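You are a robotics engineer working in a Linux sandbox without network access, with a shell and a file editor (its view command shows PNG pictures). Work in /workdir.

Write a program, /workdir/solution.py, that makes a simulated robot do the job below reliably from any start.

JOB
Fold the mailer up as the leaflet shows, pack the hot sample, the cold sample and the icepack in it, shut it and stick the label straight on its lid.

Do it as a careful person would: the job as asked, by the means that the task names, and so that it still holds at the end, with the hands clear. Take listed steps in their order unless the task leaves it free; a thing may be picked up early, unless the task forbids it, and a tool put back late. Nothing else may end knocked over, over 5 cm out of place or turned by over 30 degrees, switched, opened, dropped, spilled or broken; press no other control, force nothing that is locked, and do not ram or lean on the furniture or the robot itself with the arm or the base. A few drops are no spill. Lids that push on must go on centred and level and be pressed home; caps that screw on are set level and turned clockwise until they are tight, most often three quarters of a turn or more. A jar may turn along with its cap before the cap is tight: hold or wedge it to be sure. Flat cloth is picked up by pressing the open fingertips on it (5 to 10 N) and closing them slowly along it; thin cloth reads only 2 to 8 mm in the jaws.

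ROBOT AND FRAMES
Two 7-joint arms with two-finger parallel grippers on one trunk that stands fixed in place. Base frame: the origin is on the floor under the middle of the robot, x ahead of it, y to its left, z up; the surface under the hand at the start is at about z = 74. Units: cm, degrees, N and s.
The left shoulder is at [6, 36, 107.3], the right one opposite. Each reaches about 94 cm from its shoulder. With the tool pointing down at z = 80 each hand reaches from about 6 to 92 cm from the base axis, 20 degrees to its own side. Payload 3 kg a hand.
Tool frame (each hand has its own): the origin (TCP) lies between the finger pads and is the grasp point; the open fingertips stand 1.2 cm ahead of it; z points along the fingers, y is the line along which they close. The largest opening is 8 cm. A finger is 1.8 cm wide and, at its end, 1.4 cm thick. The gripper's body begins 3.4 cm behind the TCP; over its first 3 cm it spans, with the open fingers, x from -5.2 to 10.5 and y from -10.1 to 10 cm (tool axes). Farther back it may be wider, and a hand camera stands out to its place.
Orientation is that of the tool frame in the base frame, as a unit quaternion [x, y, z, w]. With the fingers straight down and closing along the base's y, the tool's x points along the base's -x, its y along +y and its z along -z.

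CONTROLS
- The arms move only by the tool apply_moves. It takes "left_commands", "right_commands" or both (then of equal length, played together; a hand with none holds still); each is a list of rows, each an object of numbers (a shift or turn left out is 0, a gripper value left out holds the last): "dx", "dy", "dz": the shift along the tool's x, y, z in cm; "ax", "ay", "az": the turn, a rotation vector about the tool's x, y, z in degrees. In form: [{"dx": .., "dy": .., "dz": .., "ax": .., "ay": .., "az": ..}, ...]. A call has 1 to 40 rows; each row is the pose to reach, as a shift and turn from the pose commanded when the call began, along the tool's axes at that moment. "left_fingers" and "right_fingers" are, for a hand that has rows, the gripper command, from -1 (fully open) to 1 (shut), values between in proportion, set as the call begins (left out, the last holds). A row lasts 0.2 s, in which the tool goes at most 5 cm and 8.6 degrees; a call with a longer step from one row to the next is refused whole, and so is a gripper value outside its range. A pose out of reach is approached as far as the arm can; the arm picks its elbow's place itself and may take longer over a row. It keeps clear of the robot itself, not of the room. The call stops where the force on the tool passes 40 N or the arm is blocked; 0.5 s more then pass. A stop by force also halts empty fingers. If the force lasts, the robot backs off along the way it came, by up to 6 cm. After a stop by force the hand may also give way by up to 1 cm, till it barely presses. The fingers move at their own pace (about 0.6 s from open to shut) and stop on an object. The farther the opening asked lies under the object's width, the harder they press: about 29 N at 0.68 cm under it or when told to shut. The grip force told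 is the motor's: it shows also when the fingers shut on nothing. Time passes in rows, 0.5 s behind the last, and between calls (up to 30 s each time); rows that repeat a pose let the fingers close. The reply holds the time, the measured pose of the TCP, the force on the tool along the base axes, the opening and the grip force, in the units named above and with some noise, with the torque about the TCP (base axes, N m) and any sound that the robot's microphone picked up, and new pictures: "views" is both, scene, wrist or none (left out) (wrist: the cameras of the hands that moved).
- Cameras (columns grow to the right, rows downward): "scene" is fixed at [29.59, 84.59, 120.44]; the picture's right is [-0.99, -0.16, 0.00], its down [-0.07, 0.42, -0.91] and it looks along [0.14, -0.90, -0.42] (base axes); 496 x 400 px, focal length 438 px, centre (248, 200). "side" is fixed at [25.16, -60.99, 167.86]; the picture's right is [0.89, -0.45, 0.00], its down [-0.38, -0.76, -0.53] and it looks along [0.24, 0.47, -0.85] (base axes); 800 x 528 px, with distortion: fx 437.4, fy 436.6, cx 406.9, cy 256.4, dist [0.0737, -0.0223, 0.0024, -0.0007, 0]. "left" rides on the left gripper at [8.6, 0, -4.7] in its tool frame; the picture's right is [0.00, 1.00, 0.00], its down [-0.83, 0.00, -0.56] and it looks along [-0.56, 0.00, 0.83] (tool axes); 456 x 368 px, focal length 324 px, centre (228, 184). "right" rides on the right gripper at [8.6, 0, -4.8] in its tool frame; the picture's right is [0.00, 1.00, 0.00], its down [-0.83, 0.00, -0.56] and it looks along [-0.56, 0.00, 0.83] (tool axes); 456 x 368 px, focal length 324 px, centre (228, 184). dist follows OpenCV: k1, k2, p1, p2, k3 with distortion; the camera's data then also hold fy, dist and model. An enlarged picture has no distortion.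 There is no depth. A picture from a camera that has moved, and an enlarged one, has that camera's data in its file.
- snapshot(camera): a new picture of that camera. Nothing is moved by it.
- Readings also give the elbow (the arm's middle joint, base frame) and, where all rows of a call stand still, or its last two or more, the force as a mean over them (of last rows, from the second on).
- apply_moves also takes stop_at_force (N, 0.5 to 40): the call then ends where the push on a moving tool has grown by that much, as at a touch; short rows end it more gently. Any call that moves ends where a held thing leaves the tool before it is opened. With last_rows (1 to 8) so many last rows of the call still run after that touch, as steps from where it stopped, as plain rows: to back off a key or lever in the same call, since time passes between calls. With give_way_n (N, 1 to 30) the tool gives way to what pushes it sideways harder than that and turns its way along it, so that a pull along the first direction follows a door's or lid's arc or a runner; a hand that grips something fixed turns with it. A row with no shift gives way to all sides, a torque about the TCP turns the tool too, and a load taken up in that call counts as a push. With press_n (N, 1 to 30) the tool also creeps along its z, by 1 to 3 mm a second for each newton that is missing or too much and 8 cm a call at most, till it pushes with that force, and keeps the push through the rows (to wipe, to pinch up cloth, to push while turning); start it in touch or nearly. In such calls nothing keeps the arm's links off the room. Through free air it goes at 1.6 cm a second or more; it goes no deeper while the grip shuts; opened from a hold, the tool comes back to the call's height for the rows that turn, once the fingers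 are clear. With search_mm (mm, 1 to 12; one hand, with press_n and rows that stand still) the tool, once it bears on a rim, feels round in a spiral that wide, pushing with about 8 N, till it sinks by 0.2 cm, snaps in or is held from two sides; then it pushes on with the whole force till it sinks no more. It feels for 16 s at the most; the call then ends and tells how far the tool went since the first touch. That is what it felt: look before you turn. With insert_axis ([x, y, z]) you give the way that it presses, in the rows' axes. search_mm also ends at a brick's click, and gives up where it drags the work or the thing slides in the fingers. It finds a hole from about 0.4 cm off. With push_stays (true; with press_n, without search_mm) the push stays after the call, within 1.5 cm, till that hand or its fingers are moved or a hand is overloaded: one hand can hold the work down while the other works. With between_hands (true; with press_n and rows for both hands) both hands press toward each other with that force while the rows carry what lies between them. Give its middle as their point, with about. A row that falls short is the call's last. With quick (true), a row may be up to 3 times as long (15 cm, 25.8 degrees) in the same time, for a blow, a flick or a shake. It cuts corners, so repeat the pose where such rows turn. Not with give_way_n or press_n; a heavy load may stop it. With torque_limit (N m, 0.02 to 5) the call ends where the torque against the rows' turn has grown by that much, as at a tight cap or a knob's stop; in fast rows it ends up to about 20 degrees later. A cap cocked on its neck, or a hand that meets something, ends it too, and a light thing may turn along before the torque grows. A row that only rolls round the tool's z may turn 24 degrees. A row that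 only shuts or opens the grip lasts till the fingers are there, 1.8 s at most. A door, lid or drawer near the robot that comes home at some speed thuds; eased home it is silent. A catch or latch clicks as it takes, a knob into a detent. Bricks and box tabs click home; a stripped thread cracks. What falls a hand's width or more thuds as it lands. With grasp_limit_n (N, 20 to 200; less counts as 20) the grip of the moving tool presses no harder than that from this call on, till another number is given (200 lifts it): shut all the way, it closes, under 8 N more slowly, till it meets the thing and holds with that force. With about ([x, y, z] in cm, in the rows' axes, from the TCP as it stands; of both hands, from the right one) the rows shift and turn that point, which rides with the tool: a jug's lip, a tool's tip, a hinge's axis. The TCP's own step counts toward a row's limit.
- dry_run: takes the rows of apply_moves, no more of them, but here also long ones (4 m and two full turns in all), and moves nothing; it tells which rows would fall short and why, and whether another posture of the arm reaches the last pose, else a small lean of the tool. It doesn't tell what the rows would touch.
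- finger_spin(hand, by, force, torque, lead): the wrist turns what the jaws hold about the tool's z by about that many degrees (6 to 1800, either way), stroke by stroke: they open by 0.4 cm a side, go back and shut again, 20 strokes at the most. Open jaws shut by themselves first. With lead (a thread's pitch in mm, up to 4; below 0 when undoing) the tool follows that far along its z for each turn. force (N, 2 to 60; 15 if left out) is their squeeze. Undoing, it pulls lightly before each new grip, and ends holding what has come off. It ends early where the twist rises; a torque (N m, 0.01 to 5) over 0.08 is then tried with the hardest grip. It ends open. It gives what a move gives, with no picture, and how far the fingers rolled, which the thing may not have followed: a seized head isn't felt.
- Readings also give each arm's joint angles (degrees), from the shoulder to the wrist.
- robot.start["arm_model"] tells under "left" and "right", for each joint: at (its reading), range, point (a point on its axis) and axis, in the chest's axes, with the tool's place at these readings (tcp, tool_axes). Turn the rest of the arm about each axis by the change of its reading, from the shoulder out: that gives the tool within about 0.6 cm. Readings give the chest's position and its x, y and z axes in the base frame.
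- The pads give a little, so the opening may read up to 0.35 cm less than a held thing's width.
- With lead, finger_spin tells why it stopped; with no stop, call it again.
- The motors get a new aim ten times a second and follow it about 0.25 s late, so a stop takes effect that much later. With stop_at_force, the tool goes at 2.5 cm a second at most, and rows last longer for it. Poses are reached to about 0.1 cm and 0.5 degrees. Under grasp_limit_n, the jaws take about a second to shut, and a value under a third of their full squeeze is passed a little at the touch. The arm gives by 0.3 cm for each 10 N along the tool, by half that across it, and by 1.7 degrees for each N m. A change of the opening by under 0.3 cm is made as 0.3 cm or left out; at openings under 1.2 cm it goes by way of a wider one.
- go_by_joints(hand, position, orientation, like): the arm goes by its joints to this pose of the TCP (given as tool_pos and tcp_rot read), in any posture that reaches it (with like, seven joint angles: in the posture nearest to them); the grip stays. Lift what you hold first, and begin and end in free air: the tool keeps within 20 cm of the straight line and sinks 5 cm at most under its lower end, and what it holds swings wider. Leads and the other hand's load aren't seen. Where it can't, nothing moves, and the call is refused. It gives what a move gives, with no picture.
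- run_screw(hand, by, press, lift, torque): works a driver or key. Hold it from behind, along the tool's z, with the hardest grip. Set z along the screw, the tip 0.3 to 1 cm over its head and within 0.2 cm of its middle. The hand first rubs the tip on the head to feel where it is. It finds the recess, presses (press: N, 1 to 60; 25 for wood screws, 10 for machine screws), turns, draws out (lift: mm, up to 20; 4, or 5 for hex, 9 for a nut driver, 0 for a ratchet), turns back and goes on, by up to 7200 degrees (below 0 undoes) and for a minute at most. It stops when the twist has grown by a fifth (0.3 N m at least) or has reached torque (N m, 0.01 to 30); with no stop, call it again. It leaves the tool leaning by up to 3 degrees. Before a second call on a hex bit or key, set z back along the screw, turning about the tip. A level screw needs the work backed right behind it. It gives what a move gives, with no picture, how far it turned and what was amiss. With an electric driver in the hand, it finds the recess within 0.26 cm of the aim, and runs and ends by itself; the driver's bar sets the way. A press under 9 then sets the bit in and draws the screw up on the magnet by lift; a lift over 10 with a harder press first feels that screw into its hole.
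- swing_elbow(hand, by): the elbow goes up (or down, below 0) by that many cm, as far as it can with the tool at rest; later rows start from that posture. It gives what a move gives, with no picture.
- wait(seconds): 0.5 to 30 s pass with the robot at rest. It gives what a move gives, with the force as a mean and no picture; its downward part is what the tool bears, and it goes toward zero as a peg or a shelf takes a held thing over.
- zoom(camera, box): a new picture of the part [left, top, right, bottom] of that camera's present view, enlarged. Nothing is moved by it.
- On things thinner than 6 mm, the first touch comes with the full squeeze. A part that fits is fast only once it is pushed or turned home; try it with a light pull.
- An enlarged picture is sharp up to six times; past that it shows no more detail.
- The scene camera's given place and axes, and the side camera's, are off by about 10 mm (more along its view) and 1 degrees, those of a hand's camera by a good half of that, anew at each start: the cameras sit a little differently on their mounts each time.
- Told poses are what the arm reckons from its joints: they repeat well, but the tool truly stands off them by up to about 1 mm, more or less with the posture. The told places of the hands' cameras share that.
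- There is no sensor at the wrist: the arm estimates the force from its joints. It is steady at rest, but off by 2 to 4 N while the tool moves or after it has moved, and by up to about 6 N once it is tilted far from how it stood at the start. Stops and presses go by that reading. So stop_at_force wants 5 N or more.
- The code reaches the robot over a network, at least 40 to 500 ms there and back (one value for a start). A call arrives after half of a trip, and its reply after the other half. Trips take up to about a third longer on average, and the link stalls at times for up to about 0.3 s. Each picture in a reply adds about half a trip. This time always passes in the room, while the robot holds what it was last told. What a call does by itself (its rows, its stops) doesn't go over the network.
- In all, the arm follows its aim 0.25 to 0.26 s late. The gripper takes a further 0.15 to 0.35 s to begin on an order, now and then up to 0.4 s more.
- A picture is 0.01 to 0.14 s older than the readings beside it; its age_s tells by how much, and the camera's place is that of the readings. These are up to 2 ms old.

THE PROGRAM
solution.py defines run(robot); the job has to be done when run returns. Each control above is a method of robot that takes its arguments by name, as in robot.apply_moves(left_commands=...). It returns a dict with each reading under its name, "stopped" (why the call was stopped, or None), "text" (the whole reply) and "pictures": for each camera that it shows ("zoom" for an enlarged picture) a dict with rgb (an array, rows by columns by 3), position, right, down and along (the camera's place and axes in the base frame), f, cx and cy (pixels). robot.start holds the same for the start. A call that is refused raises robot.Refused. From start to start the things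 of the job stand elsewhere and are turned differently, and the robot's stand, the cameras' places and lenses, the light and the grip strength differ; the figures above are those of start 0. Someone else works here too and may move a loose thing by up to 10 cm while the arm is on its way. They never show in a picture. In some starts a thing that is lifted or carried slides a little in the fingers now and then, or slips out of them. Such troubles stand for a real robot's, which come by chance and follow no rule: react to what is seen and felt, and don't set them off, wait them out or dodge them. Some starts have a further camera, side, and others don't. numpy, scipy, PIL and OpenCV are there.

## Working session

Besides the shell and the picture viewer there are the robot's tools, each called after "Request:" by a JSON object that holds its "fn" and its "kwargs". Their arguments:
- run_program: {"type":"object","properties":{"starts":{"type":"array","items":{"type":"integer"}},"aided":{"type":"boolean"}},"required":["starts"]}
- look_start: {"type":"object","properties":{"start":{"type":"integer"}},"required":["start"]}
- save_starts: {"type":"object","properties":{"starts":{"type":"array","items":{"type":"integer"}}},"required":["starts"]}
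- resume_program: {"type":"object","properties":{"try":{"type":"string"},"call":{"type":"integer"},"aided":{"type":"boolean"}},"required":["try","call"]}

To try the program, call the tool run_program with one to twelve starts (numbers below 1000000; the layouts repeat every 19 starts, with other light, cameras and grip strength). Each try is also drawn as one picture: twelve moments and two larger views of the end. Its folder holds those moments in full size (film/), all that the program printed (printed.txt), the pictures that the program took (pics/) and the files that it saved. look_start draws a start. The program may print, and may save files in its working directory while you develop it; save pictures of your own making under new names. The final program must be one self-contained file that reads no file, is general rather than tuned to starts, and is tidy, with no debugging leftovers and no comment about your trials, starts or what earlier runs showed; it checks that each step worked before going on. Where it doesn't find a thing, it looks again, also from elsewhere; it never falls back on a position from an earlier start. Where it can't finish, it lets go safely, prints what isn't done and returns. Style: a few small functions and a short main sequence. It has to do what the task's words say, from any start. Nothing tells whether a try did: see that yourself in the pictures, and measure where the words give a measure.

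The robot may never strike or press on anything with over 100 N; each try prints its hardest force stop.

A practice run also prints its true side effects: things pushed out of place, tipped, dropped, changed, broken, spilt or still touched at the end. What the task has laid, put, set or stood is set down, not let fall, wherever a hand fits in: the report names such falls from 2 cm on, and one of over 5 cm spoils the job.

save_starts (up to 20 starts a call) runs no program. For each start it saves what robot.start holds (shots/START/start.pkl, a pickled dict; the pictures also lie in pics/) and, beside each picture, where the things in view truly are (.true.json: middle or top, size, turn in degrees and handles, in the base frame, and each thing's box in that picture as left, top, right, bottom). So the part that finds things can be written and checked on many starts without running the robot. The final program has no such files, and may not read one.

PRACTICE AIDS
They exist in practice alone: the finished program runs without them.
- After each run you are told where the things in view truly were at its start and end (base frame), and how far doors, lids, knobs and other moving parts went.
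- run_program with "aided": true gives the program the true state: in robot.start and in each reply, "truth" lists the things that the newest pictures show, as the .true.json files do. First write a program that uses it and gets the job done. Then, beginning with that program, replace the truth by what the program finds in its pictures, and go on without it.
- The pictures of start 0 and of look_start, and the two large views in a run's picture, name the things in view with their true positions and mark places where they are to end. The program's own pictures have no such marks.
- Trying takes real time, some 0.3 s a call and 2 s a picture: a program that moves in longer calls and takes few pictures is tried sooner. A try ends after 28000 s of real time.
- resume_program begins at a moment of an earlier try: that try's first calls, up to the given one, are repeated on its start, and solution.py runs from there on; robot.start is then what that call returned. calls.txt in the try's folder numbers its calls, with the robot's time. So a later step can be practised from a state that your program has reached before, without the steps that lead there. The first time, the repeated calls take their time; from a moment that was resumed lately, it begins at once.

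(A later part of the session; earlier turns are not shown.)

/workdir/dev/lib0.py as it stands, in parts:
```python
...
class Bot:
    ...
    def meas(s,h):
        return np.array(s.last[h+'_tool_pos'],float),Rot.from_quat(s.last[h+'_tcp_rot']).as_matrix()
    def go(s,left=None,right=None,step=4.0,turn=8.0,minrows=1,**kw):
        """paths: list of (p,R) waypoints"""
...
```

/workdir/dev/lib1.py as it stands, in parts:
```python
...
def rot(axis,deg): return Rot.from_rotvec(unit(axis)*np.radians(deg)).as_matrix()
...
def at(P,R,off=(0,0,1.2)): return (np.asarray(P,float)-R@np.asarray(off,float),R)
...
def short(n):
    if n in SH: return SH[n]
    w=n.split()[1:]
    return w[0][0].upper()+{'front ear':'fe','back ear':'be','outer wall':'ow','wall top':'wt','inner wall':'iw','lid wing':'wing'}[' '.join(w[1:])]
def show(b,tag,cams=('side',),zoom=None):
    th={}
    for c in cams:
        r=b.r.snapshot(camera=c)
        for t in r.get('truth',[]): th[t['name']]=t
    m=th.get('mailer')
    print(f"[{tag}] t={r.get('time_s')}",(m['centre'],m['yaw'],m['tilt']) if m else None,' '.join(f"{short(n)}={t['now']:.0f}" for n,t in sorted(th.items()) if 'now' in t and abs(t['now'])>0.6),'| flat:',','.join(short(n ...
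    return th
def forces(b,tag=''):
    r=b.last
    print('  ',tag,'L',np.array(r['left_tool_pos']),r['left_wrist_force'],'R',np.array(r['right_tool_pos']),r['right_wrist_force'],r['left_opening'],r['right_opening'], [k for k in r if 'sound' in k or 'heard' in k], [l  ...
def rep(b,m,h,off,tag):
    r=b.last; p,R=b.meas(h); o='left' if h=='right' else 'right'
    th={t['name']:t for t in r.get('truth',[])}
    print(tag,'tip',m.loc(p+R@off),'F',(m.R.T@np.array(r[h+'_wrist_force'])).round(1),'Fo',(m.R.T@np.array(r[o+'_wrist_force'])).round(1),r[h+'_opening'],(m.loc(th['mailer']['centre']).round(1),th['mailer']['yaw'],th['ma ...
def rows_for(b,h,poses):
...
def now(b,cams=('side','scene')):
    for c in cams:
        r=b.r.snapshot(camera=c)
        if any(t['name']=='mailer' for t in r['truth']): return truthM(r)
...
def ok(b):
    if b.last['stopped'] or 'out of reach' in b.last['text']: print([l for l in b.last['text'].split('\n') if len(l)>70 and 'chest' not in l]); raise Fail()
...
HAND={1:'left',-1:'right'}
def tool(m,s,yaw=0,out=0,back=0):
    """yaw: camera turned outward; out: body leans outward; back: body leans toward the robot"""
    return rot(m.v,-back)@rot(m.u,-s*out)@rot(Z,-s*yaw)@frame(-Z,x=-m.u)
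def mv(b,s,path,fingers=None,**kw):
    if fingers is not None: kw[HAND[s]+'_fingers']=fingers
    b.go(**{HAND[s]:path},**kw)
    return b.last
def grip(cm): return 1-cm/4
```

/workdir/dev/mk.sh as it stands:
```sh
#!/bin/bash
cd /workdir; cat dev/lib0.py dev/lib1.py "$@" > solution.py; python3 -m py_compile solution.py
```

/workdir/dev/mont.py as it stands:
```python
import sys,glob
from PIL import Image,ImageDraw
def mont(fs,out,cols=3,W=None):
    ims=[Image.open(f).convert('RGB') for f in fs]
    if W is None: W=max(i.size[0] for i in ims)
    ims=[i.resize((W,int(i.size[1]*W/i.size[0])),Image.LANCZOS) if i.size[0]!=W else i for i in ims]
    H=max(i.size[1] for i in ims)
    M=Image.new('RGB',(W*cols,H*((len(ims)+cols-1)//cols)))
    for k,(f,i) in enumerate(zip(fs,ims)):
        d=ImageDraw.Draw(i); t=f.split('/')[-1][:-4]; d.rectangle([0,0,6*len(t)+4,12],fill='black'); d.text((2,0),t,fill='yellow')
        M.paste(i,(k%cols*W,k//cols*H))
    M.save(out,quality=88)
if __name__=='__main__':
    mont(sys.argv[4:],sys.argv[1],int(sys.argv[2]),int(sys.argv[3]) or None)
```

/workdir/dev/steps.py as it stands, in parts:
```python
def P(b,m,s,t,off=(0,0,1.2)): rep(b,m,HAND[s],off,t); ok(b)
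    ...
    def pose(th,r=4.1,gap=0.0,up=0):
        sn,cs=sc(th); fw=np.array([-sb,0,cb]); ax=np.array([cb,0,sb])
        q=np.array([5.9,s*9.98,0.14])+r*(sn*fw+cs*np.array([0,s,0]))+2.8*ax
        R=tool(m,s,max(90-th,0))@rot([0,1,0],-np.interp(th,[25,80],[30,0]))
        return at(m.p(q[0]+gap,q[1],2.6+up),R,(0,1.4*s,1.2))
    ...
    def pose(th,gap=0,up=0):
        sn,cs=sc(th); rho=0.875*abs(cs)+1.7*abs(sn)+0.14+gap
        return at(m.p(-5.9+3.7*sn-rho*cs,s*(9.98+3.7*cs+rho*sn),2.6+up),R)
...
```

Request:
{"fn": "resume_program", "kwargs": {"try": "036_start16", "call": 22, "aided": true}}

```text
start 16: the program ran to its end; ended at 119 s after 42 calls; force stops 0; side effects: sample box front is still touched; picture: runs/040_start16/film.png
truly, at the start (base frame, cm): mailer middle [38.5, -7.3, 74.1], turned -88.0 degrees; hot sample middle [56.5, 29.9, 75.2], turned 12.0 degrees; mailer inside top [38.9, -7.3, 74.3], turned -88.0 degrees; cold sample middle [54.6, 37.1, 75.2], turned 15.0 degrees; icepack middle [52.7, 44.4, 75.2], turned 18.0 degrees; label middle [46.2, -41.2, 81.5], turned -115.0 degrees; sample box leaflet middle [80.9, -15.8, 87.3], turned -105.0 degrees; sample tray middle [54.6, 37.1, 74.4], turned 15.0 degrees; mailer tuck flap middle [65.0, -6.6, 74.1], turned to -0.0 degrees (shut 90.0, open 0.0); mailer right lid wing middle [56.8, -18.4, 74.1], turned to 0.0 degrees (shut 90.0, open 0.0); mailer lid middle [56.4, -6.8, 74.1], turned to -0.0 degrees (shut 90.0, open 0.0); mailer right back ear middle [47.8, -19.7, 74.1], turned to 0.0 degrees (shut 90.0, open 0.0); mailer left inner wall middle [38.0, 13.1, 74.1], turned to 0.0 degrees (shut 90.0, open 0.0); mailer back wall middle [47.6, -7.1, 74.1],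 turned to -0.0 degrees (shut 90.0, open 0.0); mailer left wall top middle [38.1, 9.7, 74.1], turned to 0.0 degrees (shut 90.0, open 0.0); mailer left back ear middle [47.1, 5.5, 74.1], turned to 0.0 degrees (shut 90.0, open 0.0)
truly, at the end (base frame, cm): mailer middle [36.0, -8.2, 74.1], turned -87.0 degrees; hot sample middle [56.5, 29.9, 75.2], turned 12.0 degrees; mailer inside top [36.4, -8.2, 74.3], turned -87.0 degrees; cold sample middle [54.6, 37.1, 75.2], turned 15.0 degrees; icepack middle [52.7, 44.4, 75.2], turned 18.0 degrees; label middle [46.2, -41.2, 81.5], turned -115.0 degrees; mailer right front ear middle [33.1, -19.2, 77.2], turned to 71.5 degrees (shut 90.0, open 0.0); mailer front wall middle [30.1, -8.5, 77.3], turned to 89.7 degrees (shut 90.0, open 0.0); mailer right outer wall middle [36.7, -21.7, 74.2], turned to 0.1 degrees (shut 90.0, open 0.0); mailer right back ear middle [41.3, -18.7, 77.9], turned to 73.5 degrees (shut 90.0, open 0.0); mailer right wall top middle [36.9, -25.2, 74.2], turned to -0.0 degrees (shut 90.0, open 0.0); mailer back wall middle [43.1, -7.9, 77.1], turned to 67.6 degrees (shut 90.0, open 0.0); mailer right inner wall middle [37.0, -28.6, 74.2], turned to -0.0 degrees (shut 90.0, open 0.0); mailer left inner wall middle [35.1, 12.1, 74.2], turned to -0.0 degrees (shut 90.0, open 0.0); mailer left lid wing middle [46.0, 3.8, 85.3], turned to 0.2 degrees (shut 90.0, open 0.0); mailer left front ear middle [32.1, 2.3, 77.2], turned to 73.7 degrees (shut 90.0, open 0.0)
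truly, parts that move: mailer tuck flap turns from 90 (shut) to 0 (open) degrees: -0 at the start, -0 to -0 on the way, 0 at the end; mailer right lid wing turns from 90 (shut) to 0 (open) degrees: 0 at the start, 0 to 0.1 on the way, 0.1 at the end; mailer lid turns from 90 (shut) to 0 (open) degrees: -0 at the start, -0.2 to 1.5 on the way, -0.2 at the end; mailer right back ear turns from 90 (shut) to 0 (open) degrees: 0 at the start, 0 to 140.6 on the way, 73.5 at the end; mailer left inner wall turns from 90 (shut) to 0 (open) degrees: 0 at the start, 0 to 0 on the way, -0 at the end; mailer back wall turns from 90 (shut) to 0 (open) degrees: -0 at the start, -0 to 138.4 on the way, 67.6 at the end; mailer left wall top turns from 90 (shut) to 0 (open) degrees: 0 at the start, 0 to 0 on the way, -0 at the end; mailer left back ear turns from 90 (shut) to 0 (open) degrees: 0 at the start, -0.4 to 140.8 on the way, 72.4 at the end
=89.3 Low=0.3 Rbe=73.6 Rfe=125.5 
ear 140 tip [-1.9  -8.18  2.66] F [-0.6 -0.5 -1. ] Fo [-1.8  3.3  5.7] 0.0 (array([0. , 0.2, 0.1]), -87.0, 0) B=64.1 F=89.3 Low=0.3 Rbe=73.6 Rfe=141.2 
off tip [ -3.61 -13.53   9.61] F [-0.8  0.3 -1.1] Fo [-2.   3.7  8.5] 0.0 (array([0. , 0.1, 0.2]), -87.0, 0) F=89.4 Low=0.3 Rbe=73.6 Rfe=71.6 
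[end] t=None ([35.9, 2.7, 74.2], -87.0, 0) B=64 F=89 Rfe=72 | flat: Lbe,Lfe,Liw,Low,Lwt,Riw,Rwing
at F tip [-5.78 -6.82  3.14] F [0.4 0.4 0.4] Fo [-0.9  1.9  7.1] 2.5 (array([0. , 0.1, 0.2]), -87.0, 0) B=64.2 F=89.4 Low=0.3 Rbe=73.6 Rfe=71.6 
pinch tip [-5.8  -6.84  3.14] F [-3.2 -0.6  2.8] Fo [1.8 1.7 6. ] 0.28 (array([0.1, 0.1, 0.1]), -87.0, 0) B=64.2 F=89.6 Low=0.3 Rbe=73.6 Rfe=71.5 
hold tip [-5.95 -6.93  3.14] F [0.5 1.3 0.6] Fo [0.1 0.9 0.7] 0.28 (array([0. , 0. , 0.2]), -87.0, 0) B=64.8 F=89.3 Rbe=73.6 Rfe=71.5 
at ear tip [ 6.82 14.12  2.48] F [1.7 2.1 1.5] Fo [-2.1 -0.5  8.7] 2.96 (array([0. , 0. , 0.1]), -87.0, 0) F=89.7 Rbe=73.6 Rfe=71.5 
ear 45 tip [ 3.28 11.97  2.55] F [1.5 2.4 1.5] Fo [-0.9 -0.7 11.2] 2.98 (array([0. , 0.1, 0.1]), -87.0, 0) F=89.3 Lbe=39.9 Lfe=-0.5 Rbe=73.6 Rfe=71.5 
ear 90 tip [3.13 8.61 2.47] F [1.8 2.9 0.8] Fo [-2.5  0.7 12.8] 2.98 (array([0. , 0. , 0.1]), -87.0, 0) B=71.7 F=89.3 Lbe=91.6 Lfe=-0.5 Rbe=73.5 Rfe=71.5 
ear 120 tip [3.68 6.57 2.49] F [0.  2.2 1.3] Fo [-2.  -0.4 12.8] 2.98 (array([ 0.1, -0. ,  0.1]), -87.0, 0) B=69.2 F=89.3 Lbe=133.3 Lfe=-0.5 Rbe=73.5 Rfe=71.5 
ear 128 tip [3.91 6.19 2.5 ] F [-0.7  1.9  2.3] Fo [-0.6  0.  11.3] 2.98 (array([ 0.1, -0. ,  0.1]), -87.0, 0) B=67.6 F=89.3 Lbe=140.8 Lfe=-0.5 Rbe=73.5 Rfe=71.5 
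off tip [2.89 9.4  8.47] F [-1.7  1.   1. ] Fo [-1.3 -0.2 11.5] 2.96 (array([ 0.1, -0. ,  0.1]), -87.0, 0) B=67.1 F=89.3 Lbe=72.8 Lfe=-0.5 Rbe=73.5 Rfe=71.5 
ear 90 tip [-2.2  11.95  2.49] F [0.3 3.1 0.4] Fo [-0.6 -0.4  6. ] 0.0 (array([ 0.4, -0.2,  0.1]), -89.0, 0) F=89.3 Lbe=72.4 Lfe=104.0 Rbe=73.5 Rfe=71.5 
ear 120 tip [-1.68  9.95  2.51] F [0.6 2.9 1.9] Fo [-1.1 -0.8  6.6] 0.0 (array([ 0.3, -0.1,  0.1]), -88.0, 0) F=89.4 Lbe=72.4 Lfe=129.7 Rbe=73.5 Rfe=71.5 
ear 140 tip [-2.06  8.42  2.56] F [-0.4  1.3  2.9] Fo [-0.8 -1.1  6.1] 0.0 (array([ 0.2, -0.1,  0.1]), -88.0, 0) F=89.5 Lbe=72.4 Lfe=144.5 Rbe=73.5 Rfe=71.5 
off tip [-3.74 13.67  9.47] F [0.2 0.1 1.8] Fo [-0.4 -1.1  6.5] 0.0 (array([ 0.1, -0. ,  0.1]), -87.0, 0) F=89.6 Lbe=72.4 Lfe=73.7 Rbe=73.5 Rfe=71.5 
[end] t=None ([36.0, -8.2, 74.1], -87.0, 0) B=68 F=90 Lfe=74 Rbe=74 Rfe=72 | flat: Liw,Lwing,Lwt,Riw,Row,Rwt
```

```bash
cd /workdir; tail -5 runs/040_start16/calls.txt; cat >> dev/steps.py <<'EOF'
def e2(a): a=np.radians(a); return np.array([np.cos(a),np.sin(a)])
def rolled(m,s,pose,deg):
    """pose carried along when the box is tipped by deg about its far bottom edge"""
    Q=rot(m.u,s*deg); c=m.p(0,-s*10.3,0)
    return (c+Q@(pose[0]-c),Q@pose[1])
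def raise_side(b,m,s,U=0.0,RO=12):
    hp,hR=b.cmd[HAND[-s]]; free=(b.meas(HAND[-s])[0]+0.15*Z,hR)
    def C(a,z,ro=0,lean=40):
        return rolled(m,s,at(m.p(U,s*(10.3+a),z),tool(m,s,0,lean+ro),(0,-1.4*s,1.2)),ro)
    def under(t,ro,gap=0):
        T=6.32*e2(t)+0.69*e2(1.5*t)+6.3*e2(2*t)+[0,0.14]
        q=T-2.0*e2(max(68-ro,2*t))+[0.14+gap,0]
        return C(*q,ro)
    both=lambda A,H,**k:b.go(**{HAND[s]:A,HAND[-s]:H},**k)
    p,R=under(0,RO,2.5)
    mv(b,s,[(p+10*Z,R)],1); ok(b)
    mv(b,-s,[free,rolled(m,s,free,RO)],turn=4); ok(b)
    mv(b,s,[(p,R)],views='wrist'); P(b,m,s,'beside'); show(b,'')
    mv(b,s,[under(0,RO,0.6)]+[under(t,RO) for t in (0,3,6,9,12,16,20)],step=0.7,views='wrist'); P(b,m,s,'20'); show(b,'')
    ts=np.linspace(20,35,6)[1:]; ros=np.linspace(RO,0,6)[1:]
    both([under(t,r) for t,r in zip(ts,ros)]+[under(35,0)]*2,[rolled(m,s,free,r) for r in ros]+[(free[0]-0.3*Z,hR),(free[0]-0.6*Z,hR)],views='wrist'); P(b,m,s,'35'); show(b,'')
    mv(b,s,[under(t,0) for t in (38,41,44,47)],views='wrist'); P(b,m,s,'47')
    for a,z in ((3.9,7.7),(2.8,6.0),(1.4,5.3),(0.2,5.0)):
        mv(b,s,[C(a,z)],step=0.5,views='wrist'); P(b,m,s,f'C {a}')
    show(b,'up',('side','scene'))
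def roll_in(b,m,s,U=0.0):
    def O(a,z,w,lean): return at(m.p(U,s*(10.3+a),z),tool(m,s,0,lean),(0,s*w/2,1.2))
    w=4.4
    mv(b,s,[O(3.2,4.3,w,40)],step=0.7); mv(b,s,[O(3.2,4.3,w,40)]*3,grip(w),views='wrist'); P(b,m,s,'opened')
    for a,z,l in ((1.6,4.4,40),(0.2,4.5,40),(0.2,5.0,20),(0.2,4.8,0),(0.2,3.8,0),(0.2,2.8,0)):
        mv(b,s,[O(a,z,w,l)],step=0.4,turn=4,views='wrist'); P(b,m,s,f'O {a} {z} {l}')
    show(b,'down',('side','scene'))
    for w in (3.6,2.8,2.0,1.3):
        mv(b,s,[O(0.2,2.6,w,0)]*3,grip(w),views='wrist'); P(b,m,s,f'w {w}')
    mv(b,s,[O(0.14,2.6,0.97,0)]*5,1,views='wrist'); P(b,m,s,'shut')
    mv(b,s,[O(0.14,2.6,0.97,0)]*4,grip(4),views='wrist'); P(b,m,s,'open')
    mv(b,s,[O(0.14,12,0.97,0)],views='wrist'); show(b,'rolled',('side','scene',HAND[s]))
EOF
cat > dev/e38.py <<'EOF'
def main(b):
    m=now(b); p,R=b.cmd['right']; b.cmd['right']=(p,R)
    raise_side(b,m,1); roll_in(b,m,1)
EOF
dev/mk.sh dev/steps.py dev/e38.py
```

```text
60 117.3 s apply_moves
61 118.6 s apply_moves
62 118.8 s snapshot
63 119.0 s snapshot
64 119.3 s snapshot
```

Request:
{"fn": "resume_program", "kwargs": {"try": "040_start16", "call": 61, "aided": true}}

```text
start 16: the program ran to its end; ended at 150 s after 21 calls; force stops 0; side effects: sample box front is still touched; sample box left inner is still touched; picture: runs/041_start16/film.png
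truly, at the start (base frame, cm): mailer middle [38.5, -7.3, 74.1], turned -88.0 degrees; hot sample middle [56.5, 29.9, 75.2], turned 12.0 degrees; mailer inside top [38.9, -7.3, 74.3], turned -88.0 degrees; cold sample middle [54.6, 37.1, 75.2], turned 15.0 degrees; icepack middle [52.7, 44.4, 75.2], turned 18.0 degrees; label middle [46.2, -41.2, 81.5], turned -115.0 degrees; sample box leaflet middle [80.9, -15.8, 87.3], turned -105.0 degrees; sample tray middle [54.6, 37.1, 74.4], turned 15.0 degrees; mailer tuck flap middle [65.0, -6.6, 74.1], turned to -0.0 degrees (shut 90.0, open 0.0); mailer right lid wing middle [56.8, -18.4, 74.1], turned to 0.0 degrees (shut 90.0, open 0.0); mailer lid middle [56.4, -6.8, 74.1], turned to -0.0 degrees (shut 90.0, open 0.0); mailer right back ear middle [47.8, -19.7, 74.1], turned to 0.0 degrees (shut 90.0, open 0.0); mailer left inner wall middle [38.0, 13.1, 74.1], turned to 0.0 degrees (shut 90.0, open 0.0); mailer back wall middle [47.6, -7.1, 74.1], turned to -0.0 degrees (shut 90.0, open 0.0); mailer left wall top middle [38.1, 9.7, 74.1], turned to 0.0 degrees (shut 90.0, open 0.0); mailer left back ear middle [47.1, 5.5, 74.1], turned to 0.0 degrees (shut 90.0, open 0.0)
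truly, at the end (base frame, cm): mailer middle [36.3, -8.3, 74.1], turned -88.0 degrees; hot sample middle [56.5, 29.9, 75.2], turned 12.0 degrees; mailer inside top [36.7, -8.3, 74.3], turned -88.0 degrees; cold sample middle [54.6, 37.1, 75.2], turned 15.0 degrees; icepack middle [52.7, 44.4, 75.2], turned 18.0 degrees; label middle [46.2, -41.2, 81.5], turned -115.0 degrees; mailer right front ear middle [33.3, -19.3, 77.2], turned to 71.4 degrees (shut 90.0, open 0.0); mailer left front ear middle [32.6, 1.6, 77.2], turned to 88.3 degrees (shut 90.0, open 0.0); mailer left inner wall middle [35.8, 4.9, 77.4], turned to 5.5 degrees (shut 90.0, open 0.0); mailer left back ear middle [40.4, 1.9, 77.9], turned to 88.7 degrees (shut 90.0, open 0.0); mailer front wall middle [30.4, -8.6, 77.3], turned to 88.7 degrees (shut 90.0, open 0.0); mailer left outer wall middle [35.8, 5.1, 74.8], turned to 12.7 degrees (shut 90.0, open 0.0); mailer left wall top middle [35.7, 7.8, 75.7], turned to 132.7 degrees (shut 90.0, open 0.0); mailer right outer wall middle [36.8, -21.8, 74.2], turned to 0.8 degrees (shut 90.0, open 0.0); mailer right back ear middle [41.3, -18.9, 77.9], turned to 73.4 degrees (shut 90.0, open 0.0); mailer left lid wing middle [46.0, 3.6, 85.5], turned to 0.2 degrees (shut 90.0, open 0.0)
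truly, parts that move: mailer tuck flap turns from 90 (shut) to 0 (open) degrees: -0 at the start, -0 to -0 on the way, 0 at the end; mailer right lid wing turns from 90 (shut) to 0 (open) degrees: 0 at the start, 0 to 0.1 on the way, 0.1 at the end; mailer lid turns from 90 (shut) to 0 (open) degrees: -0 at the start, -0.2 to 1.5 on the way, -0.2 at the end; mailer right back ear turns from 90 (shut) to 0 (open) degrees: 0 at the start, 0 to 140.6 on the way, 73.4 at the end; mailer left inner wall turns from 90 (shut) to 0 (open) degrees: 0 at the start, 0 to 13.4 on the way, 5.5 at the end; mailer back wall turns from 90 (shut) to 0 (open) degrees: -0 at the start, -0 to 138.4 on the way, 68 at the end; mailer left wall top turns from 90 (shut) to 0 (open) degrees: 0 at the start, 0 to 140.5 on the way, 132.7 at the end; mailer left back ear turns from 90 (shut) to 0 (open) degrees: 0 at the start, -0.4 to 140.8 on the way, 88.7 at the end
0, 12) F=88.3 Lbe=72.4 Lfe=73.8 Liw=10.8 Low=15.9 Lwt=12.2 Rbe=73.4 Rfe=71.4 Row=11.5 
[] t=None ([36.2, -8.6, 76.3], -87.0, 11) F=88 Lbe=72 Lfe=74 Liw=11 Low=16 Lwt=12 Rbe=73 Rfe=71 Row=12 | flat: Rwt
35 tip [-0.01 18.63  7.43] F [ 0.9  4.3 -1.4] Fo [-3.  -1.9 22.7] 0.0 (array([ 0.2, -0. ,  0.1]), -87.0, 0) F=86.1 Lbe=72.4 Lfe=76.2 Liw=13.4 Low=27.5 Lwt=33.5 Rbe=73.4 Rfe=71.4 Row=0.8 
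[] t=None ([36.3, -8.2, 74.1], -87.0, 0) F=86 Lbe=72 Lfe=76 Liw=13 Low=28 Lwt=34 Rbe=73 Rfe=71 Row=1 | flat: Rwt
47 tip [-0.03 15.83  8.83] F [ 0.3  3.1 -0.5] Fo [ 0.9 -1.9 21.3] 0.0 (array([ 0.2, -0. ,  0.1]), -87.0, 0) F=88.2 Lbe=72.3 Lfe=83.5 Liw=12.1 Low=39.9 Lwt=43.9 Rbe=73.4 Rfe=71.4 Row=0.8 
C 3.9 tip [-0.06 15.36  6.78] F [1.  2.1 2.2] Fo [ 0.8 -2.2 21.7] 0.0 (array([ 0.2, -0. ,  0.1]), -87.0, 0) F=88.4 Lbe=72.3 Lfe=78.6 Liw=11.4 Low=22.3 Lwt=78.3 Rbe=73.4 Rfe=71.4 Row=0.8 
C 2.8 tip [-0.02 14.22  5.14] F [1.  1.9 1.9] Fo [ 2.9 -0.9 18.4] 0.0 (array([ 0.2, -0. ,  0.1]), -87.0, 0) F=88.4 Lbe=72.3 Lfe=73.7 Liw=10.5 Low=14.2 Lwt=104.9 Rbe=73.4 Rfe=71.4 Row=0.8 
C 1.4 tip [-0.   12.97  4.41] F [1.2 5.4 2.9] Fo [ 3.4 -1.  17.5] 0.0 (array([ 0.2, -0. ,  0.1]), -87.0, 0) F=88.4 Lbe=91.5 Lfe=92.6 Liw=6.0 Low=18.2 Lwt=127.5 Rbe=73.4 Rfe=71.4 Row=0.8 
C 0.2 tip [-0.01 11.84  4.18] F [0.1 7.4 5.8] Fo [ 0.4 -3.  20.1] 0.0 (array([ 0.2, -0.1,  0.1]), -88.0, 0) F=88.4 Lbe=103.0 Lfe=122.4 Liw=4.9 Low=19.1 Lwt=140.5 Rbe=73.4 Rfe=71.4 Row=0.8 
[up] t=None ([36.3, -8.3, 74.1], -88.0, 0) F=88 Lbe=100 Lfe=110 Liw=5 Low=16 Lwt=140 Rbe=73 Rfe=71 Row=1 | flat: Lwing,Rwt
opened tip [-0.05 11.9   5.73] F [-0.5  1.9  1.7] Fo [ 1.6 -2.7 18.7] 4.44 (array([ 0.2, -0.1,  0.1]), -88.0, 0) F=88.7 Lbe=72.8 Lfe=73.7 Liw=5.0 Low=6.1 Lwt=121.3 Rbe=73.4 Rfe=71.4 Row=0.8 
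O 1.6 4.4 40 tip [ 0.01 10.46  5.83] F [-0.8  7.6  2.5] Fo [ 2.9 -1.9 17.6] 4.48 (array([ 0.2, -0.1,  0.1]), -88.0, 0) F=88.7 Lbe=97.4 Lfe=102.5 Liw=5.2 Low=18.5 Lwt=134.4 Rbe=73.4 Rfe=71.4 Row=0.8 
O 0.2 4.5 40 tip [0.02 9.05 5.92] F [0.8 7.9 3.7] Fo [ 1.8 -1.4 17.9] 4.48 (array([ 0.2, -0.1,  0.1]), -88.0, 0) F=88.4 Lbe=104.2 Lfe=126.1 Liw=5.1 Low=20.1 Lwt=140.1 Rbe=73.4 Rfe=71.4 Row=0.8 
O 0.2 5.0 20 tip [0.05 8.75 5.83] F [1.3 0.9 0. ] Fo [ 2.6 -1.7 17.6] 4.44 (array([ 0.2, -0.1,  0.1]), -88.0, 0) F=88.7 Lbe=88.8 Lfe=88.3 Liw=5.5 Low=12.8 Lwt=132.7 Rbe=73.4 Rfe=71.4 Row=0.8 
['left hand out of reach, approached as far as the arm can: row 5 (row 5: joint 1, 6 at its end (1 is at the shoulder); short by 0.4 cm and 5.0 degrees)']
ABORT
```

```bash
cd /workdir; head -6 runs/041_start16/printed.txt | cut -c1-260; cat runs/041_start16/calls.txt | tail -22 | tr '\n' ';'; ls runs/041_start16/pics | grep png | tr '\n' ' '; python3 dev/mont.py /tmp/m.jpg 3 500 runs/041_start16/film/0[3-8]*.png
```

```text
beside tip [-0.01 25.75  4.91] F [1.2 0.3 2.1] Fo [-1.3  2.1  0.9] 0.0 (array([-0. , -0.4,  2.2]), -87.0, 11) B=68.0 F=88.7 Rbe=73.4 Rfe=71.4 Row=11.3 
[] t=None ([36.1, -8.6, 76.2], -87.0, 11) B=68 F=89 Rbe=73 Rfe=71 Row=11 | flat: Liw,Low,Lwt,Riw,Rwt
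20 tip [ 0.02 20.1  10.46] F [ 0.3  2.6 -0.3] Fo [-2.1 -0.8  1. ] 0.0 (array([ 0.1, -0.4,  2.3]), -87.0, 12) F=88.3 Lbe=72.4 Lfe=73.8 Liw=10.8 Low=15.9 Lwt=12.2 Rbe=73.4 Rfe=71.4 Row=11.5 
[] t=None ([36.2, -8.6, 76.3], -87.0, 11) F=88 Lbe=72 Lfe=74 Liw=11 Low=16 Lwt=12 Rbe=73 Rfe=71 Row=12 | flat: Rwt
35 tip [-0.01 18.63  7.43] F [ 0.9  4.3 -1.4] Fo [-3.  -1.9 22.7] 0.0 (array([ 0.2, -0. ,  0.1]), -87.0, 0) F=86.1 Lbe=72.4 Lfe=76.2 Liw=13.4 Low=27.5 Lwt=33.5 Rbe=73.4 Rfe=71.4 Row=0.8 
[] t=None ([36.3, -8.2, 74.1], -87.0, 0) F=86 Lbe=72 Lfe=76 Liw=13 Low=28 Lwt=34 Rbe=73 Rfe=71 Row=1 | flat: Rwt
61 118.6 s apply_moves;62 118.8 s snapshot;63 123.1 s apply_moves;64 124.7 s apply_moves;65 125.9 s apply_moves;66 126.2 s snapshot;67 130.1 s apply_moves;68 130.4 s snapshot;69 132.6 s apply_moves;70 132.9 s snapshot;71 134.4 s apply_moves;72 136.2 s apply_moves;73 138.0 s apply_moves;74 139.5 s apply_moves;75 140.9 s apply_moves;76 141.1 s snapshot;77 141.4 s snapshot;78 142.7 s apply_moves;79 144.4 s apply_moves;80 146.1 s apply_moves;81 147.7 s apply_moves;82 149.6 s apply_moves;085_side.png 089_left.png 090_side.png 091_left.png 093_side.png 094_left.png 094_right.png 095_side.png 096_left.png 097_left.png 098_left.png 100_left.png 101_left.png 102_side.png 103_scene.png 105_left.png 106_left.png 107_left.png 108_left.png 
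```

View /tmp/m.jpg

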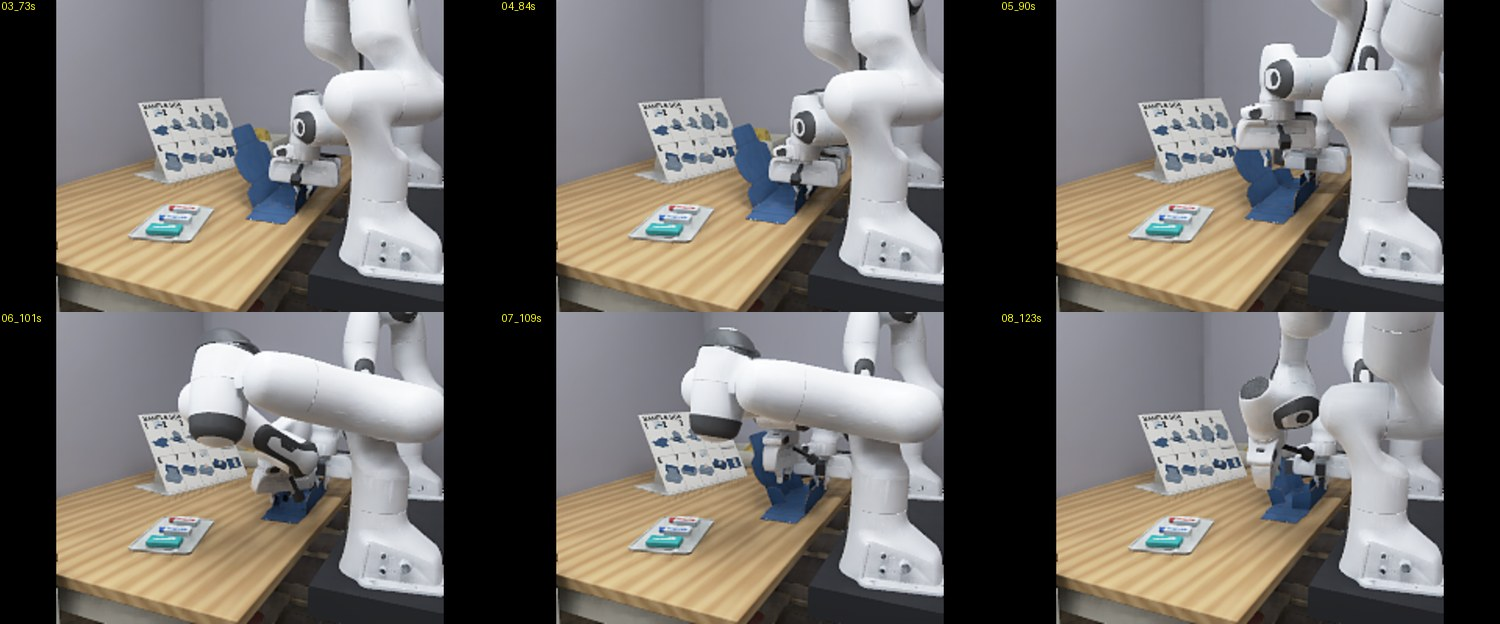

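```bash
cd /workdir; python3 - <<'EOF'
s=open('dev/lib1.py').read()
s=s.replace("""[l for l in r['text'].split('\\n') if 'click' in l or 'sound' in l or 'heard' in l] or '')
def rows_for""","""[l for l in r['text'].split('\\n') if 'click' in l or 'sound' in l or 'heard' in l] or '',np.round(r[h+'_joint angles']).astype(int).tolist() if JOINTS else '')
JOINTS=False
def rows_for""")
s=s.replace("if 'now' in t and abs(t['now'])>0.25)","if 'now' in t and abs(t['now'])>1.2 and short(n) not in HIDE)")
s+="HIDE=set()\n"
open('dev/lib1.py','w').write(s)
s=open('dev/steps.py').read()
s=s[:s.index('def raise_side')]
s+='''def raise_side(b,m,s,U=0.0,RO=12):
    hp,hR=b.cmd[HAND[-s]]; free=(b.meas(HAND[-s])[0]+0.15*Z,hR)
    def tilted(pose,deg):
        Q=rot(m.v,-deg); c=m.p(-5.9,0,0.14); return (c+Q@(pose[0]-c),Q@pose[1])
    def C(a,z,ro=0,lean=40):
        return rolled(m,s,at(m.p(U,s*(10.3+a),z),tool(m,s,0,lean+ro),(0,-1.4*s,1.2)),ro)
    def under(t,ro,gap=0):
        g=np.interp(t,[0,12,40,90],[0,12,22,30])
        T=6.32*e2(t)+7.0*e2(t+g)+[0,0.14]
        q=T-2.0*e2(max(68-ro,t+g))+[0.14+gap,0]
        return C(*q,ro)
    both=lambda A,H,**k:b.go(**{HAND[s]:A,HAND[-s]:H},**k)
    p,R=under(0,RO,2.5)
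    mv(b,s,[(p+10*Z,R)],1); ok(b)
    out=tilted(free,10)
    mv(b,-s,[free,rolled(m,s,out,RO)],turn=4); ok(b)
    mv(b,s,[(p,R)],views='wrist'); P(b,m,s,'beside')
    mv(b,s,[under(0,RO,0.6)]+[under(t,RO) for t in (0,3,6,9,12,16,20,25)],step=0.7,views='wrist'); P(b,m,s,'25')
    ts=np.linspace(25,50,6)[1:]; ros=np.linspace(RO,0,6)[1:]
    both([under(t,r) for t,r in zip(ts,ros)]+[under(50,0)]*2,[rolled(m,s,out,r) for r in ros]+[(out[0]-0.2*Z,out[1]),(out[0]-0.35*Z,out[1])],views='wrist'); P(b,m,s,'50')
    both([under(t,0) for t in (55,60,65,70)],[(q-0.35*Z,Q) for q,Q in (tilted(free,d) for d in (8,5,2,0))],views='wrist'); P(b,m,s,'70')
    mv(b,s,[under(t,0) for t in (75,80,85,90)],views='wrist'); P(b,m,s,'90')
    mv(b,s,[C(-3.0,9.7)],step=0.5,views='wrist'); P(b,m,s,'over')
    show(b,'up',('side','scene'))
def roll_in(b,m,s,U=0.0):
    def O(a,z,w,lean): return at(m.p(U,s*(10.3+a),z),tool(m,s,0,lean),(0,s*w/2,1.2))
    w=4.6
    mv(b,s,[b.cmd[HAND[s]]]*3,grip(w),views='wrist'); P(b,m,s,'opened')
    for a,z,l in ((1.3,6.3,40),(1.3,5.2,40),(0.2,4.5,40),(0.2,5.0,20),(0.2,4.8,0),(0.2,3.8,0),(0.2,2.8,0)):
        mv(b,s,[O(a,z,w,l)],step=0.4,turn=4,views='wrist'); P(b,m,s,f'O {a} {z} {l}')
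    show(b,'down',('side','scene'))
    for w in (3.7,2.9,2.1,1.3):
        mv(b,s,[O(0.2,2.6,w,0)]*3,grip(w),views='wrist'); P(b,m,s,f'w {w}')
    mv(b,s,[O(0.14,2.6,0.97,0)]*5,1,views='wrist'); P(b,m,s,'shut')
    mv(b,s,[O(0.14,2.6,0.97,0)]*4,grip(4),views='wrist'); P(b,m,s,'open')
    mv(b,s,[O(0.14,12,0.97,0)],views='wrist'); show(b,'rolled',('side','scene',HAND[s]))
NOM={1:[-30,-15,0,145,0,55,-20],-1:[30,-15,0,145,0,55,20]}
def reset(b,s,pose):
    h=HAND[s]; print('before',b.last[h+'_joint angles'])
    b.last=b.r.go_by_joints(hand=h,position=list(map(float,pose[0])),orientation=list(map(float,Rot.from_matrix(pose[1]).as_quat())),like=NOM[s]); b.cmd[h]=pose
    print('after',b.last[h+'_joint angles'],b.last['time_s'],b.meas(h)[0]-pose[0])
'''
open('dev/steps.py','w').write(s)
EOF
cat > dev/e38.py <<'EOF'
JOINTS=True; HIDE={'Rbe','Rfe'}
def main(b):
    m=now(b)
    reset(b,1,at(m.p(0,20,18),tool(m,1)))
    raise_side(b,m,1); roll_in(b,m,1)
EOF
dev/mk.sh dev/steps.py dev/e38.py
```

```text
(no output)
```

Request:
{"fn": "resume_program", "kwargs": {"try": "040_start16", "call": 61, "aided": true}}

```text
start 16: the program ran to its end; ended at 150 s after 18 calls; force stops 0; side effects: sample box front is still touched; sample box left inner is still touched; picture: runs/042_start16/film.png
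truly, at the start (base frame, cm): mailer middle [38.5, -7.3, 74.1], turned -88.0 degrees; hot sample middle [56.5, 29.9, 75.2], turned 12.0 degrees; mailer inside top [38.9, -7.3, 74.3], turned -88.0 degrees; cold sample middle [54.6, 37.1, 75.2], turned 15.0 degrees; icepack middle [52.7, 44.4, 75.2], turned 18.0 degrees; label middle [46.2, -41.2, 81.5], turned -115.0 degrees; sample box leaflet middle [80.9, -15.8, 87.3], turned -105.0 degrees; sample tray middle [54.6, 37.1, 74.4], turned 15.0 degrees; mailer tuck flap middle [65.0, -6.6, 74.1], turned to -0.0 degrees (shut 90.0, open 0.0); mailer right lid wing middle [56.8, -18.4, 74.1], turned to 0.0 degrees (shut 90.0, open 0.0); mailer lid middle [56.4, -6.8, 74.1], turned to -0.0 degrees (shut 90.0, open 0.0); mailer right back ear middle [47.8, -19.7, 74.1], turned to 0.0 degrees (shut 90.0, open 0.0); mailer left inner wall middle [38.0, 13.1, 74.1], turned to 0.0 degrees (shut 90.0, open 0.0); mailer back wall middle [47.6, -7.1, 74.1], turned to -0.0 degrees (shut 90.0, open 0.0); mailer left wall top middle [38.1, 9.7, 74.1], turned to 0.0 degrees (shut 90.0, open 0.0); mailer left back ear middle [47.1, 5.5, 74.1], turned to 0.0 degrees (shut 90.0, open 0.0)
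truly, at the end (base frame, cm): mailer middle [36.3, -8.3, 74.1], turned -88.0 degrees; hot sample middle [56.5, 29.9, 75.2], turned 12.0 degrees; mailer inside top [36.7, -8.2, 74.3], turned -88.0 degrees; cold sample middle [54.6, 37.1, 75.2], turned 15.0 degrees; icepack middle [52.7, 44.4, 75.2], turned 18.0 degrees; label middle [46.2, -41.2, 81.5], turned -115.0 degrees; mailer left wall top middle [35.9, 1.8, 80.7], turned to 48.2 degrees (shut 90.0, open 0.0); mailer left inner wall middle [36.0, -1.6, 80.6], turned to 47.0 degrees (shut 90.0, open 0.0); mailer left outer wall middle [35.9, 2.0, 77.3], turned to 90.4 degrees (shut 90.0, open 0.0); mailer right front ear middle [33.2, -19.2, 77.2], turned to 71.3 degrees (shut 90.0, open 0.0); mailer left front ear middle [32.6, 1.6, 77.2], turned to 90.1 degrees (shut 90.0, open 0.0); mailer left back ear middle [40.6, 1.5, 77.9], turned to 98.5 degrees (shut 90.0, open 0.0); mailer front wall middle [30.4, -8.5, 77.3], turned to 89.2 degrees (shut 90.0, open 0.0); mailer right outer wall middle [36.8, -21.7, 74.2], turned to 0.6 degrees (shut 90.0, open 0.0); mailer right back ear middle [41.4, -18.8, 77.9], turned to 73.4 degrees (shut 90.0, open 0.0); mailer left lid wing middle [46.5, 3.7, 85.3], turned to 0.2 degrees (shut 90.0, open 0.0)
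truly, parts that move: mailer tuck flap turns from 90 (shut) to 0 (open) degrees: -0 at the start, -0 to -0 on the way, -0 at the end; mailer right lid wing turns from 90 (shut) to 0 (open) degrees: 0 at the start, 0 to 0.1 on the way, 0.1 at the end; mailer lid turns from 90 (shut) to 0 (open) degrees: -0 at the start, -0 to -0 on the way, -0 at the end; mailer right back ear turns from 90 (shut) to 0 (open) degrees: 0 at the start, 0 to 73.5 on the way, 73.4 at the end; mailer left inner wall turns from 90 (shut) to 0 (open) degrees: 0 at the start, 0 to 47.2 on the way, 47 at the end; mailer back wall turns from 90 (shut) to 0 (open) degrees: -0 at the start, -0 to 68.3 on the way, 68.3 at the end; mailer left wall top turns from 90 (shut) to 0 (open) degrees: 0 at the start, 0 to 55.8 on the way, 48.2 at the end; mailer left back ear turns from 90 (shut) to 0 (open) degrees: 0 at the start, 0 to 99.9 on the way, 98.5 at the end
] 0.0 (array([-0. , -0.4,  1.9]), -87.0, 10) B=68.3 F=79.4 Row=9.7  [14, 9, 9, 161, 103, 36, -74]
25 tip [ 0.04 19.49 11.14] F [ 0.4  3.7 -0.1] Fo [-0.2 -0.2  5.4] 0.0 (array([ 0.1, -0.5,  1.8]), -88.0, 9) F=79.6 Lbe=72.3 Lfe=73.6 Liw=8.7 Low=26.5 Lwt=9.6 Row=9.5  [20, -2, 15, 161, 99, 32, -55]
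50 tip [ 0.02 17.04  8.91] F [2.1 2.1 0.7] Fo [-2. -1. 14.] 0.0 (array([ 0.2, -0. ,  0.1]), -88.0, 0) F=79.3 Lbe=72.6 Lfe=79.7 Liw=6.0 Low=54.8 Lwt=6.8  [22, 5, 16, 156, 107, 29, -61]
70 tip [-0.04 13.13 10.16] F [1.3 3.9 0.8] Fo [-1.4  2.9  9.2] 0.0 (array([ 0.2, -0. ,  0.1]), -88.0, 0) F=89.1 Lbe=83.5 Lfe=88.5 Liw=5.3 Low=76.8 Lwt=6.1  [24, 5, 19, 152, 108, 26, -57]
90 tip [-0.03  9.06  9.9 ] F [-0.3  4.2  0.6] Fo [ 1.8  1.2 10.4] 0.0 (array([ 0.2, -0. ,  0.1]), -88.0, 0) F=89.2 Lbe=92.0 Lfe=90.1 Liw=12.9 Low=90.4 Lwt=17.3  [27, 10, 21, 147, 110, 23, -56]
over tip [0.02 8.37 8.93] F [0.6 1.6 3.6] Fo [-2.1 -1.9 18.5] 0.0 (array([ 0.2, -0. ,  0.1]), -88.0, 0) F=89.2 Lbe=93.8 Lfe=90.0 Liw=13.6 Low=90.4 Lwt=30.6  [27, 12, 21, 145, 113, 22, -59]
[up] t=None ([36.3, -8.2, 74.1], -88.0, 0) F=89 Lbe=94 Lfe=90 Liw=14 Low=90 Lwt=31 Rbe=73 Rfe=71 Row=1 | flat: Lwing
opened tip [-0.01  8.42  8.77] F [0.4 3.9 1.2] Fo [-0.9 -0.4 15.8] 4.6 (array([ 0.2, -0. ,  0.1]), -88.0, 0) F=89.2 Lbe=94.5 Lfe=90.0 Liw=13.0 Low=90.4 Lwt=33.9  [27, 13, 21, 145, 113, 22, -59]
O 1.3 6.3 40 tip [0.03 9.84 7.84] F [ 2.2 -0.3  3.7] Fo [-1.4 -0.9 16.3] 4.64 (array([ 0.2, -0. ,  0.1]), -88.0, 0) F=89.2 Lbe=90.6 Lfe=89.4 Liw=11.9 Low=88.6 Lwt=34.8  [27, 13, 20, 146, 114, 24, -62]
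O 1.3 5.2 40 tip [0.01 9.87 6.85] F [0.4 1.2 6.4] Fo [ 0.1  0.2 13.1] 4.68 (array([ 0.2, -0. ,  0.1]), -88.0, 0) F=89.2 Lbe=95.8 Lfe=89.7 Liw=11.5 Low=90.2 Lwt=42.7  [27, 15, 19, 146, 116, 24, -65]
O 0.2 4.5 40 tip [0.01 9.01 6.1 ] F [-0.4  5.6  4.9] Fo [-2.7 -2.2 19.2] 4.6 (array([ 0.2, -0. ,  0.1]), -88.0, 0) F=89.2 Lbe=99.9 Lfe=90.2 Liw=19.5 Low=90.5 Lwt=55.8  [28, 17, 19, 144, 118, 23, -66]
O 0.2 5.0 20 tip [0.   8.45 5.9 ] F [1.4 2.7 3.8] Fo [ 0.1  0.1 13.9] 4.62 (array([ 0.2, -0.1,  0.1]), -88.0, 0) F=89.2 Lbe=98.5 Lfe=90.1 Liw=47.2 Low=90.4 Lwt=48.2  [49, 18, 7, 144, 77, 9, -17]
O 0.2 4.8 0 tip [-0.01  8.41  5.89] F [1.1 2.9 2.5] Fo [-1.6 -1.7 16.9] 4.62 (array([ 0.2, -0.1,  0.1]), -88.0, 0) F=89.2 Lbe=98.5 Lfe=90.1 Liw=47.0 Low=90.4 Lwt=48.2  [49, 18, 7, 144, 77, 8, -18]
['left hand out of reach, approached as far as the arm can: row 1 (row 1: the arm would meet the other arm; short by 0.2 cm and 4.0 degrees)']
ABORT
```

```bash
cd /workdir; d=$(ls -d runs/* | tail -1); head -c 2300 $d/printed.txt
```

```text
before [113.7, -79.3, -81.0, 157.4, -77.6, 83.6, 94.3]
after [-1.9, -20.5, 45.3, 158.1, 23.2, 39.2, 25.9] 123.3 [-0.    0.02 -0.01]
beside tip [-0.01 25.78  4.94] F [0.4 1.6 0.5] Fo [-0.5  2.4  1.9] 0.0 (array([-0. , -0.4,  1.9]), -87.0, 10) B=68.3 F=79.4 Row=9.7  [14, 9, 9, 161, 103, 36, -74]
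25 tip [ 0.04 19.49 11.14] F [ 0.4  3.7 -0.1] Fo [-0.2 -0.2  5.4] 0.0 (array([ 0.1, -0.5,  1.8]), -88.0, 9) F=79.6 Lbe=72.3 Lfe=73.6 Liw=8.7 Low=26.5 Lwt=9.6 Row=9.5  [20, -2, 15, 161, 99, 32, -55]
50 tip [ 0.02 17.04  8.91] F [2.1 2.1 0.7] Fo [-2. -1. 14.] 0.0 (array([ 0.2, -0. ,  0.1]), -88.0, 0) F=79.3 Lbe=72.6 Lfe=79.7 Liw=6.0 Low=54.8 Lwt=6.8  [22, 5, 16, 156, 107, 29, -61]
70 tip [-0.04 13.13 10.16] F [1.3 3.9 0.8] Fo [-1.4  2.9  9.2] 0.0 (array([ 0.2, -0. ,  0.1]), -88.0, 0) F=89.1 Lbe=83.5 Lfe=88.5 Liw=5.3 Low=76.8 Lwt=6.1  [24, 5, 19, 152, 108, 26, -57]
90 tip [-0.03  9.06  9.9 ] F [-0.3  4.2  0.6] Fo [ 1.8  1.2 10.4] 0.0 (array([ 0.2, -0. ,  0.1]), -88.0, 0) F=89.2 Lbe=92.0 Lfe=90.1 Liw=12.9 Low=90.4 Lwt=17.3  [27, 10, 21, 147, 110, 23, -56]
over tip [0.02 8.37 8.93] F [0.6 1.6 3.6] Fo [-2.1 -1.9 18.5] 0.0 (array([ 0.2, -0. ,  0.1]), -88.0, 0) F=89.2 Lbe=93.8 Lfe=90.0 Liw=13.6 Low=90.4 Lwt=30.6  [27, 12, 21, 145, 113, 22, -59]
[up] t=None ([36.3, -8.2, 74.1], -88.0, 0) F=89 Lbe=94 Lfe=90 Liw=14 Low=90 Lwt=31 Rbe=73 Rfe=71 Row=1 | flat: Lwing
opened tip [-0.01  8.42  8.77] F [0.4 3.9 1.2] Fo [-0.9 -0.4 15.8] 4.6 (array([ 0.2, -0. ,  0.1]), -88.0, 0) F=89.2 Lbe=94.5 Lfe=90.0 Liw=13.0 Low=90.4 Lwt=33.9  [27, 13, 21, 145, 113, 22, -59]
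O 1.3 6.3 40 tip [0.03 9.84 7.84] F [ 2.2 -0.3  3.7] Fo [-1.4 -0.9 16.3] 4.64 (array([ 0.2, -0. ,  0.1]), -88.0, 0) F=89.2 Lbe=90.6 Lfe=89.4 Liw=11.9 Low=88.6 Lwt=34.8  [27, 13, 20, 146, 114, 24, -62]
O 1.3 5.2 40 tip [0.01 9.87 6.85] F [0.4 1.2 6.4] Fo [ 0.1  0.2 13.1] 4.68 (array([ 0.2, -0. ,  0.1]), -88.0, 0) F=89.2 Lbe=95.8 Lfe=89.7 Liw=11.5 Low=90.2 Lwt=42.7  [27, 15, 19, 146, 116, 24, -65]
O 0.2 4.5 40 tip [0.01 9.01 6.1 ] F [-0.4  5.6  4.9] Fo [-2.7 -2.2 19.2] 4.6 (array([ 0.2, -0. ,  0.1]), -88.0, 0) F=89.2 Lbe=99.9 Lfe=90.2 Liw=19.5 Low=90.5 Lwt=55.8  [28, 17, 19, 144, 118, 23, -66]
O 0.2 5.0 20 tip [0.   8.45 5.9 ] F [1.4 2.7 3.8] Fo [ 0.1  0.1 13.9] 4.62 (array([ 0.2, -0.1,  0.1]), -88.0, 0) F=89.2 Lbe=98.5 Lfe=90.1 Liw=47
```

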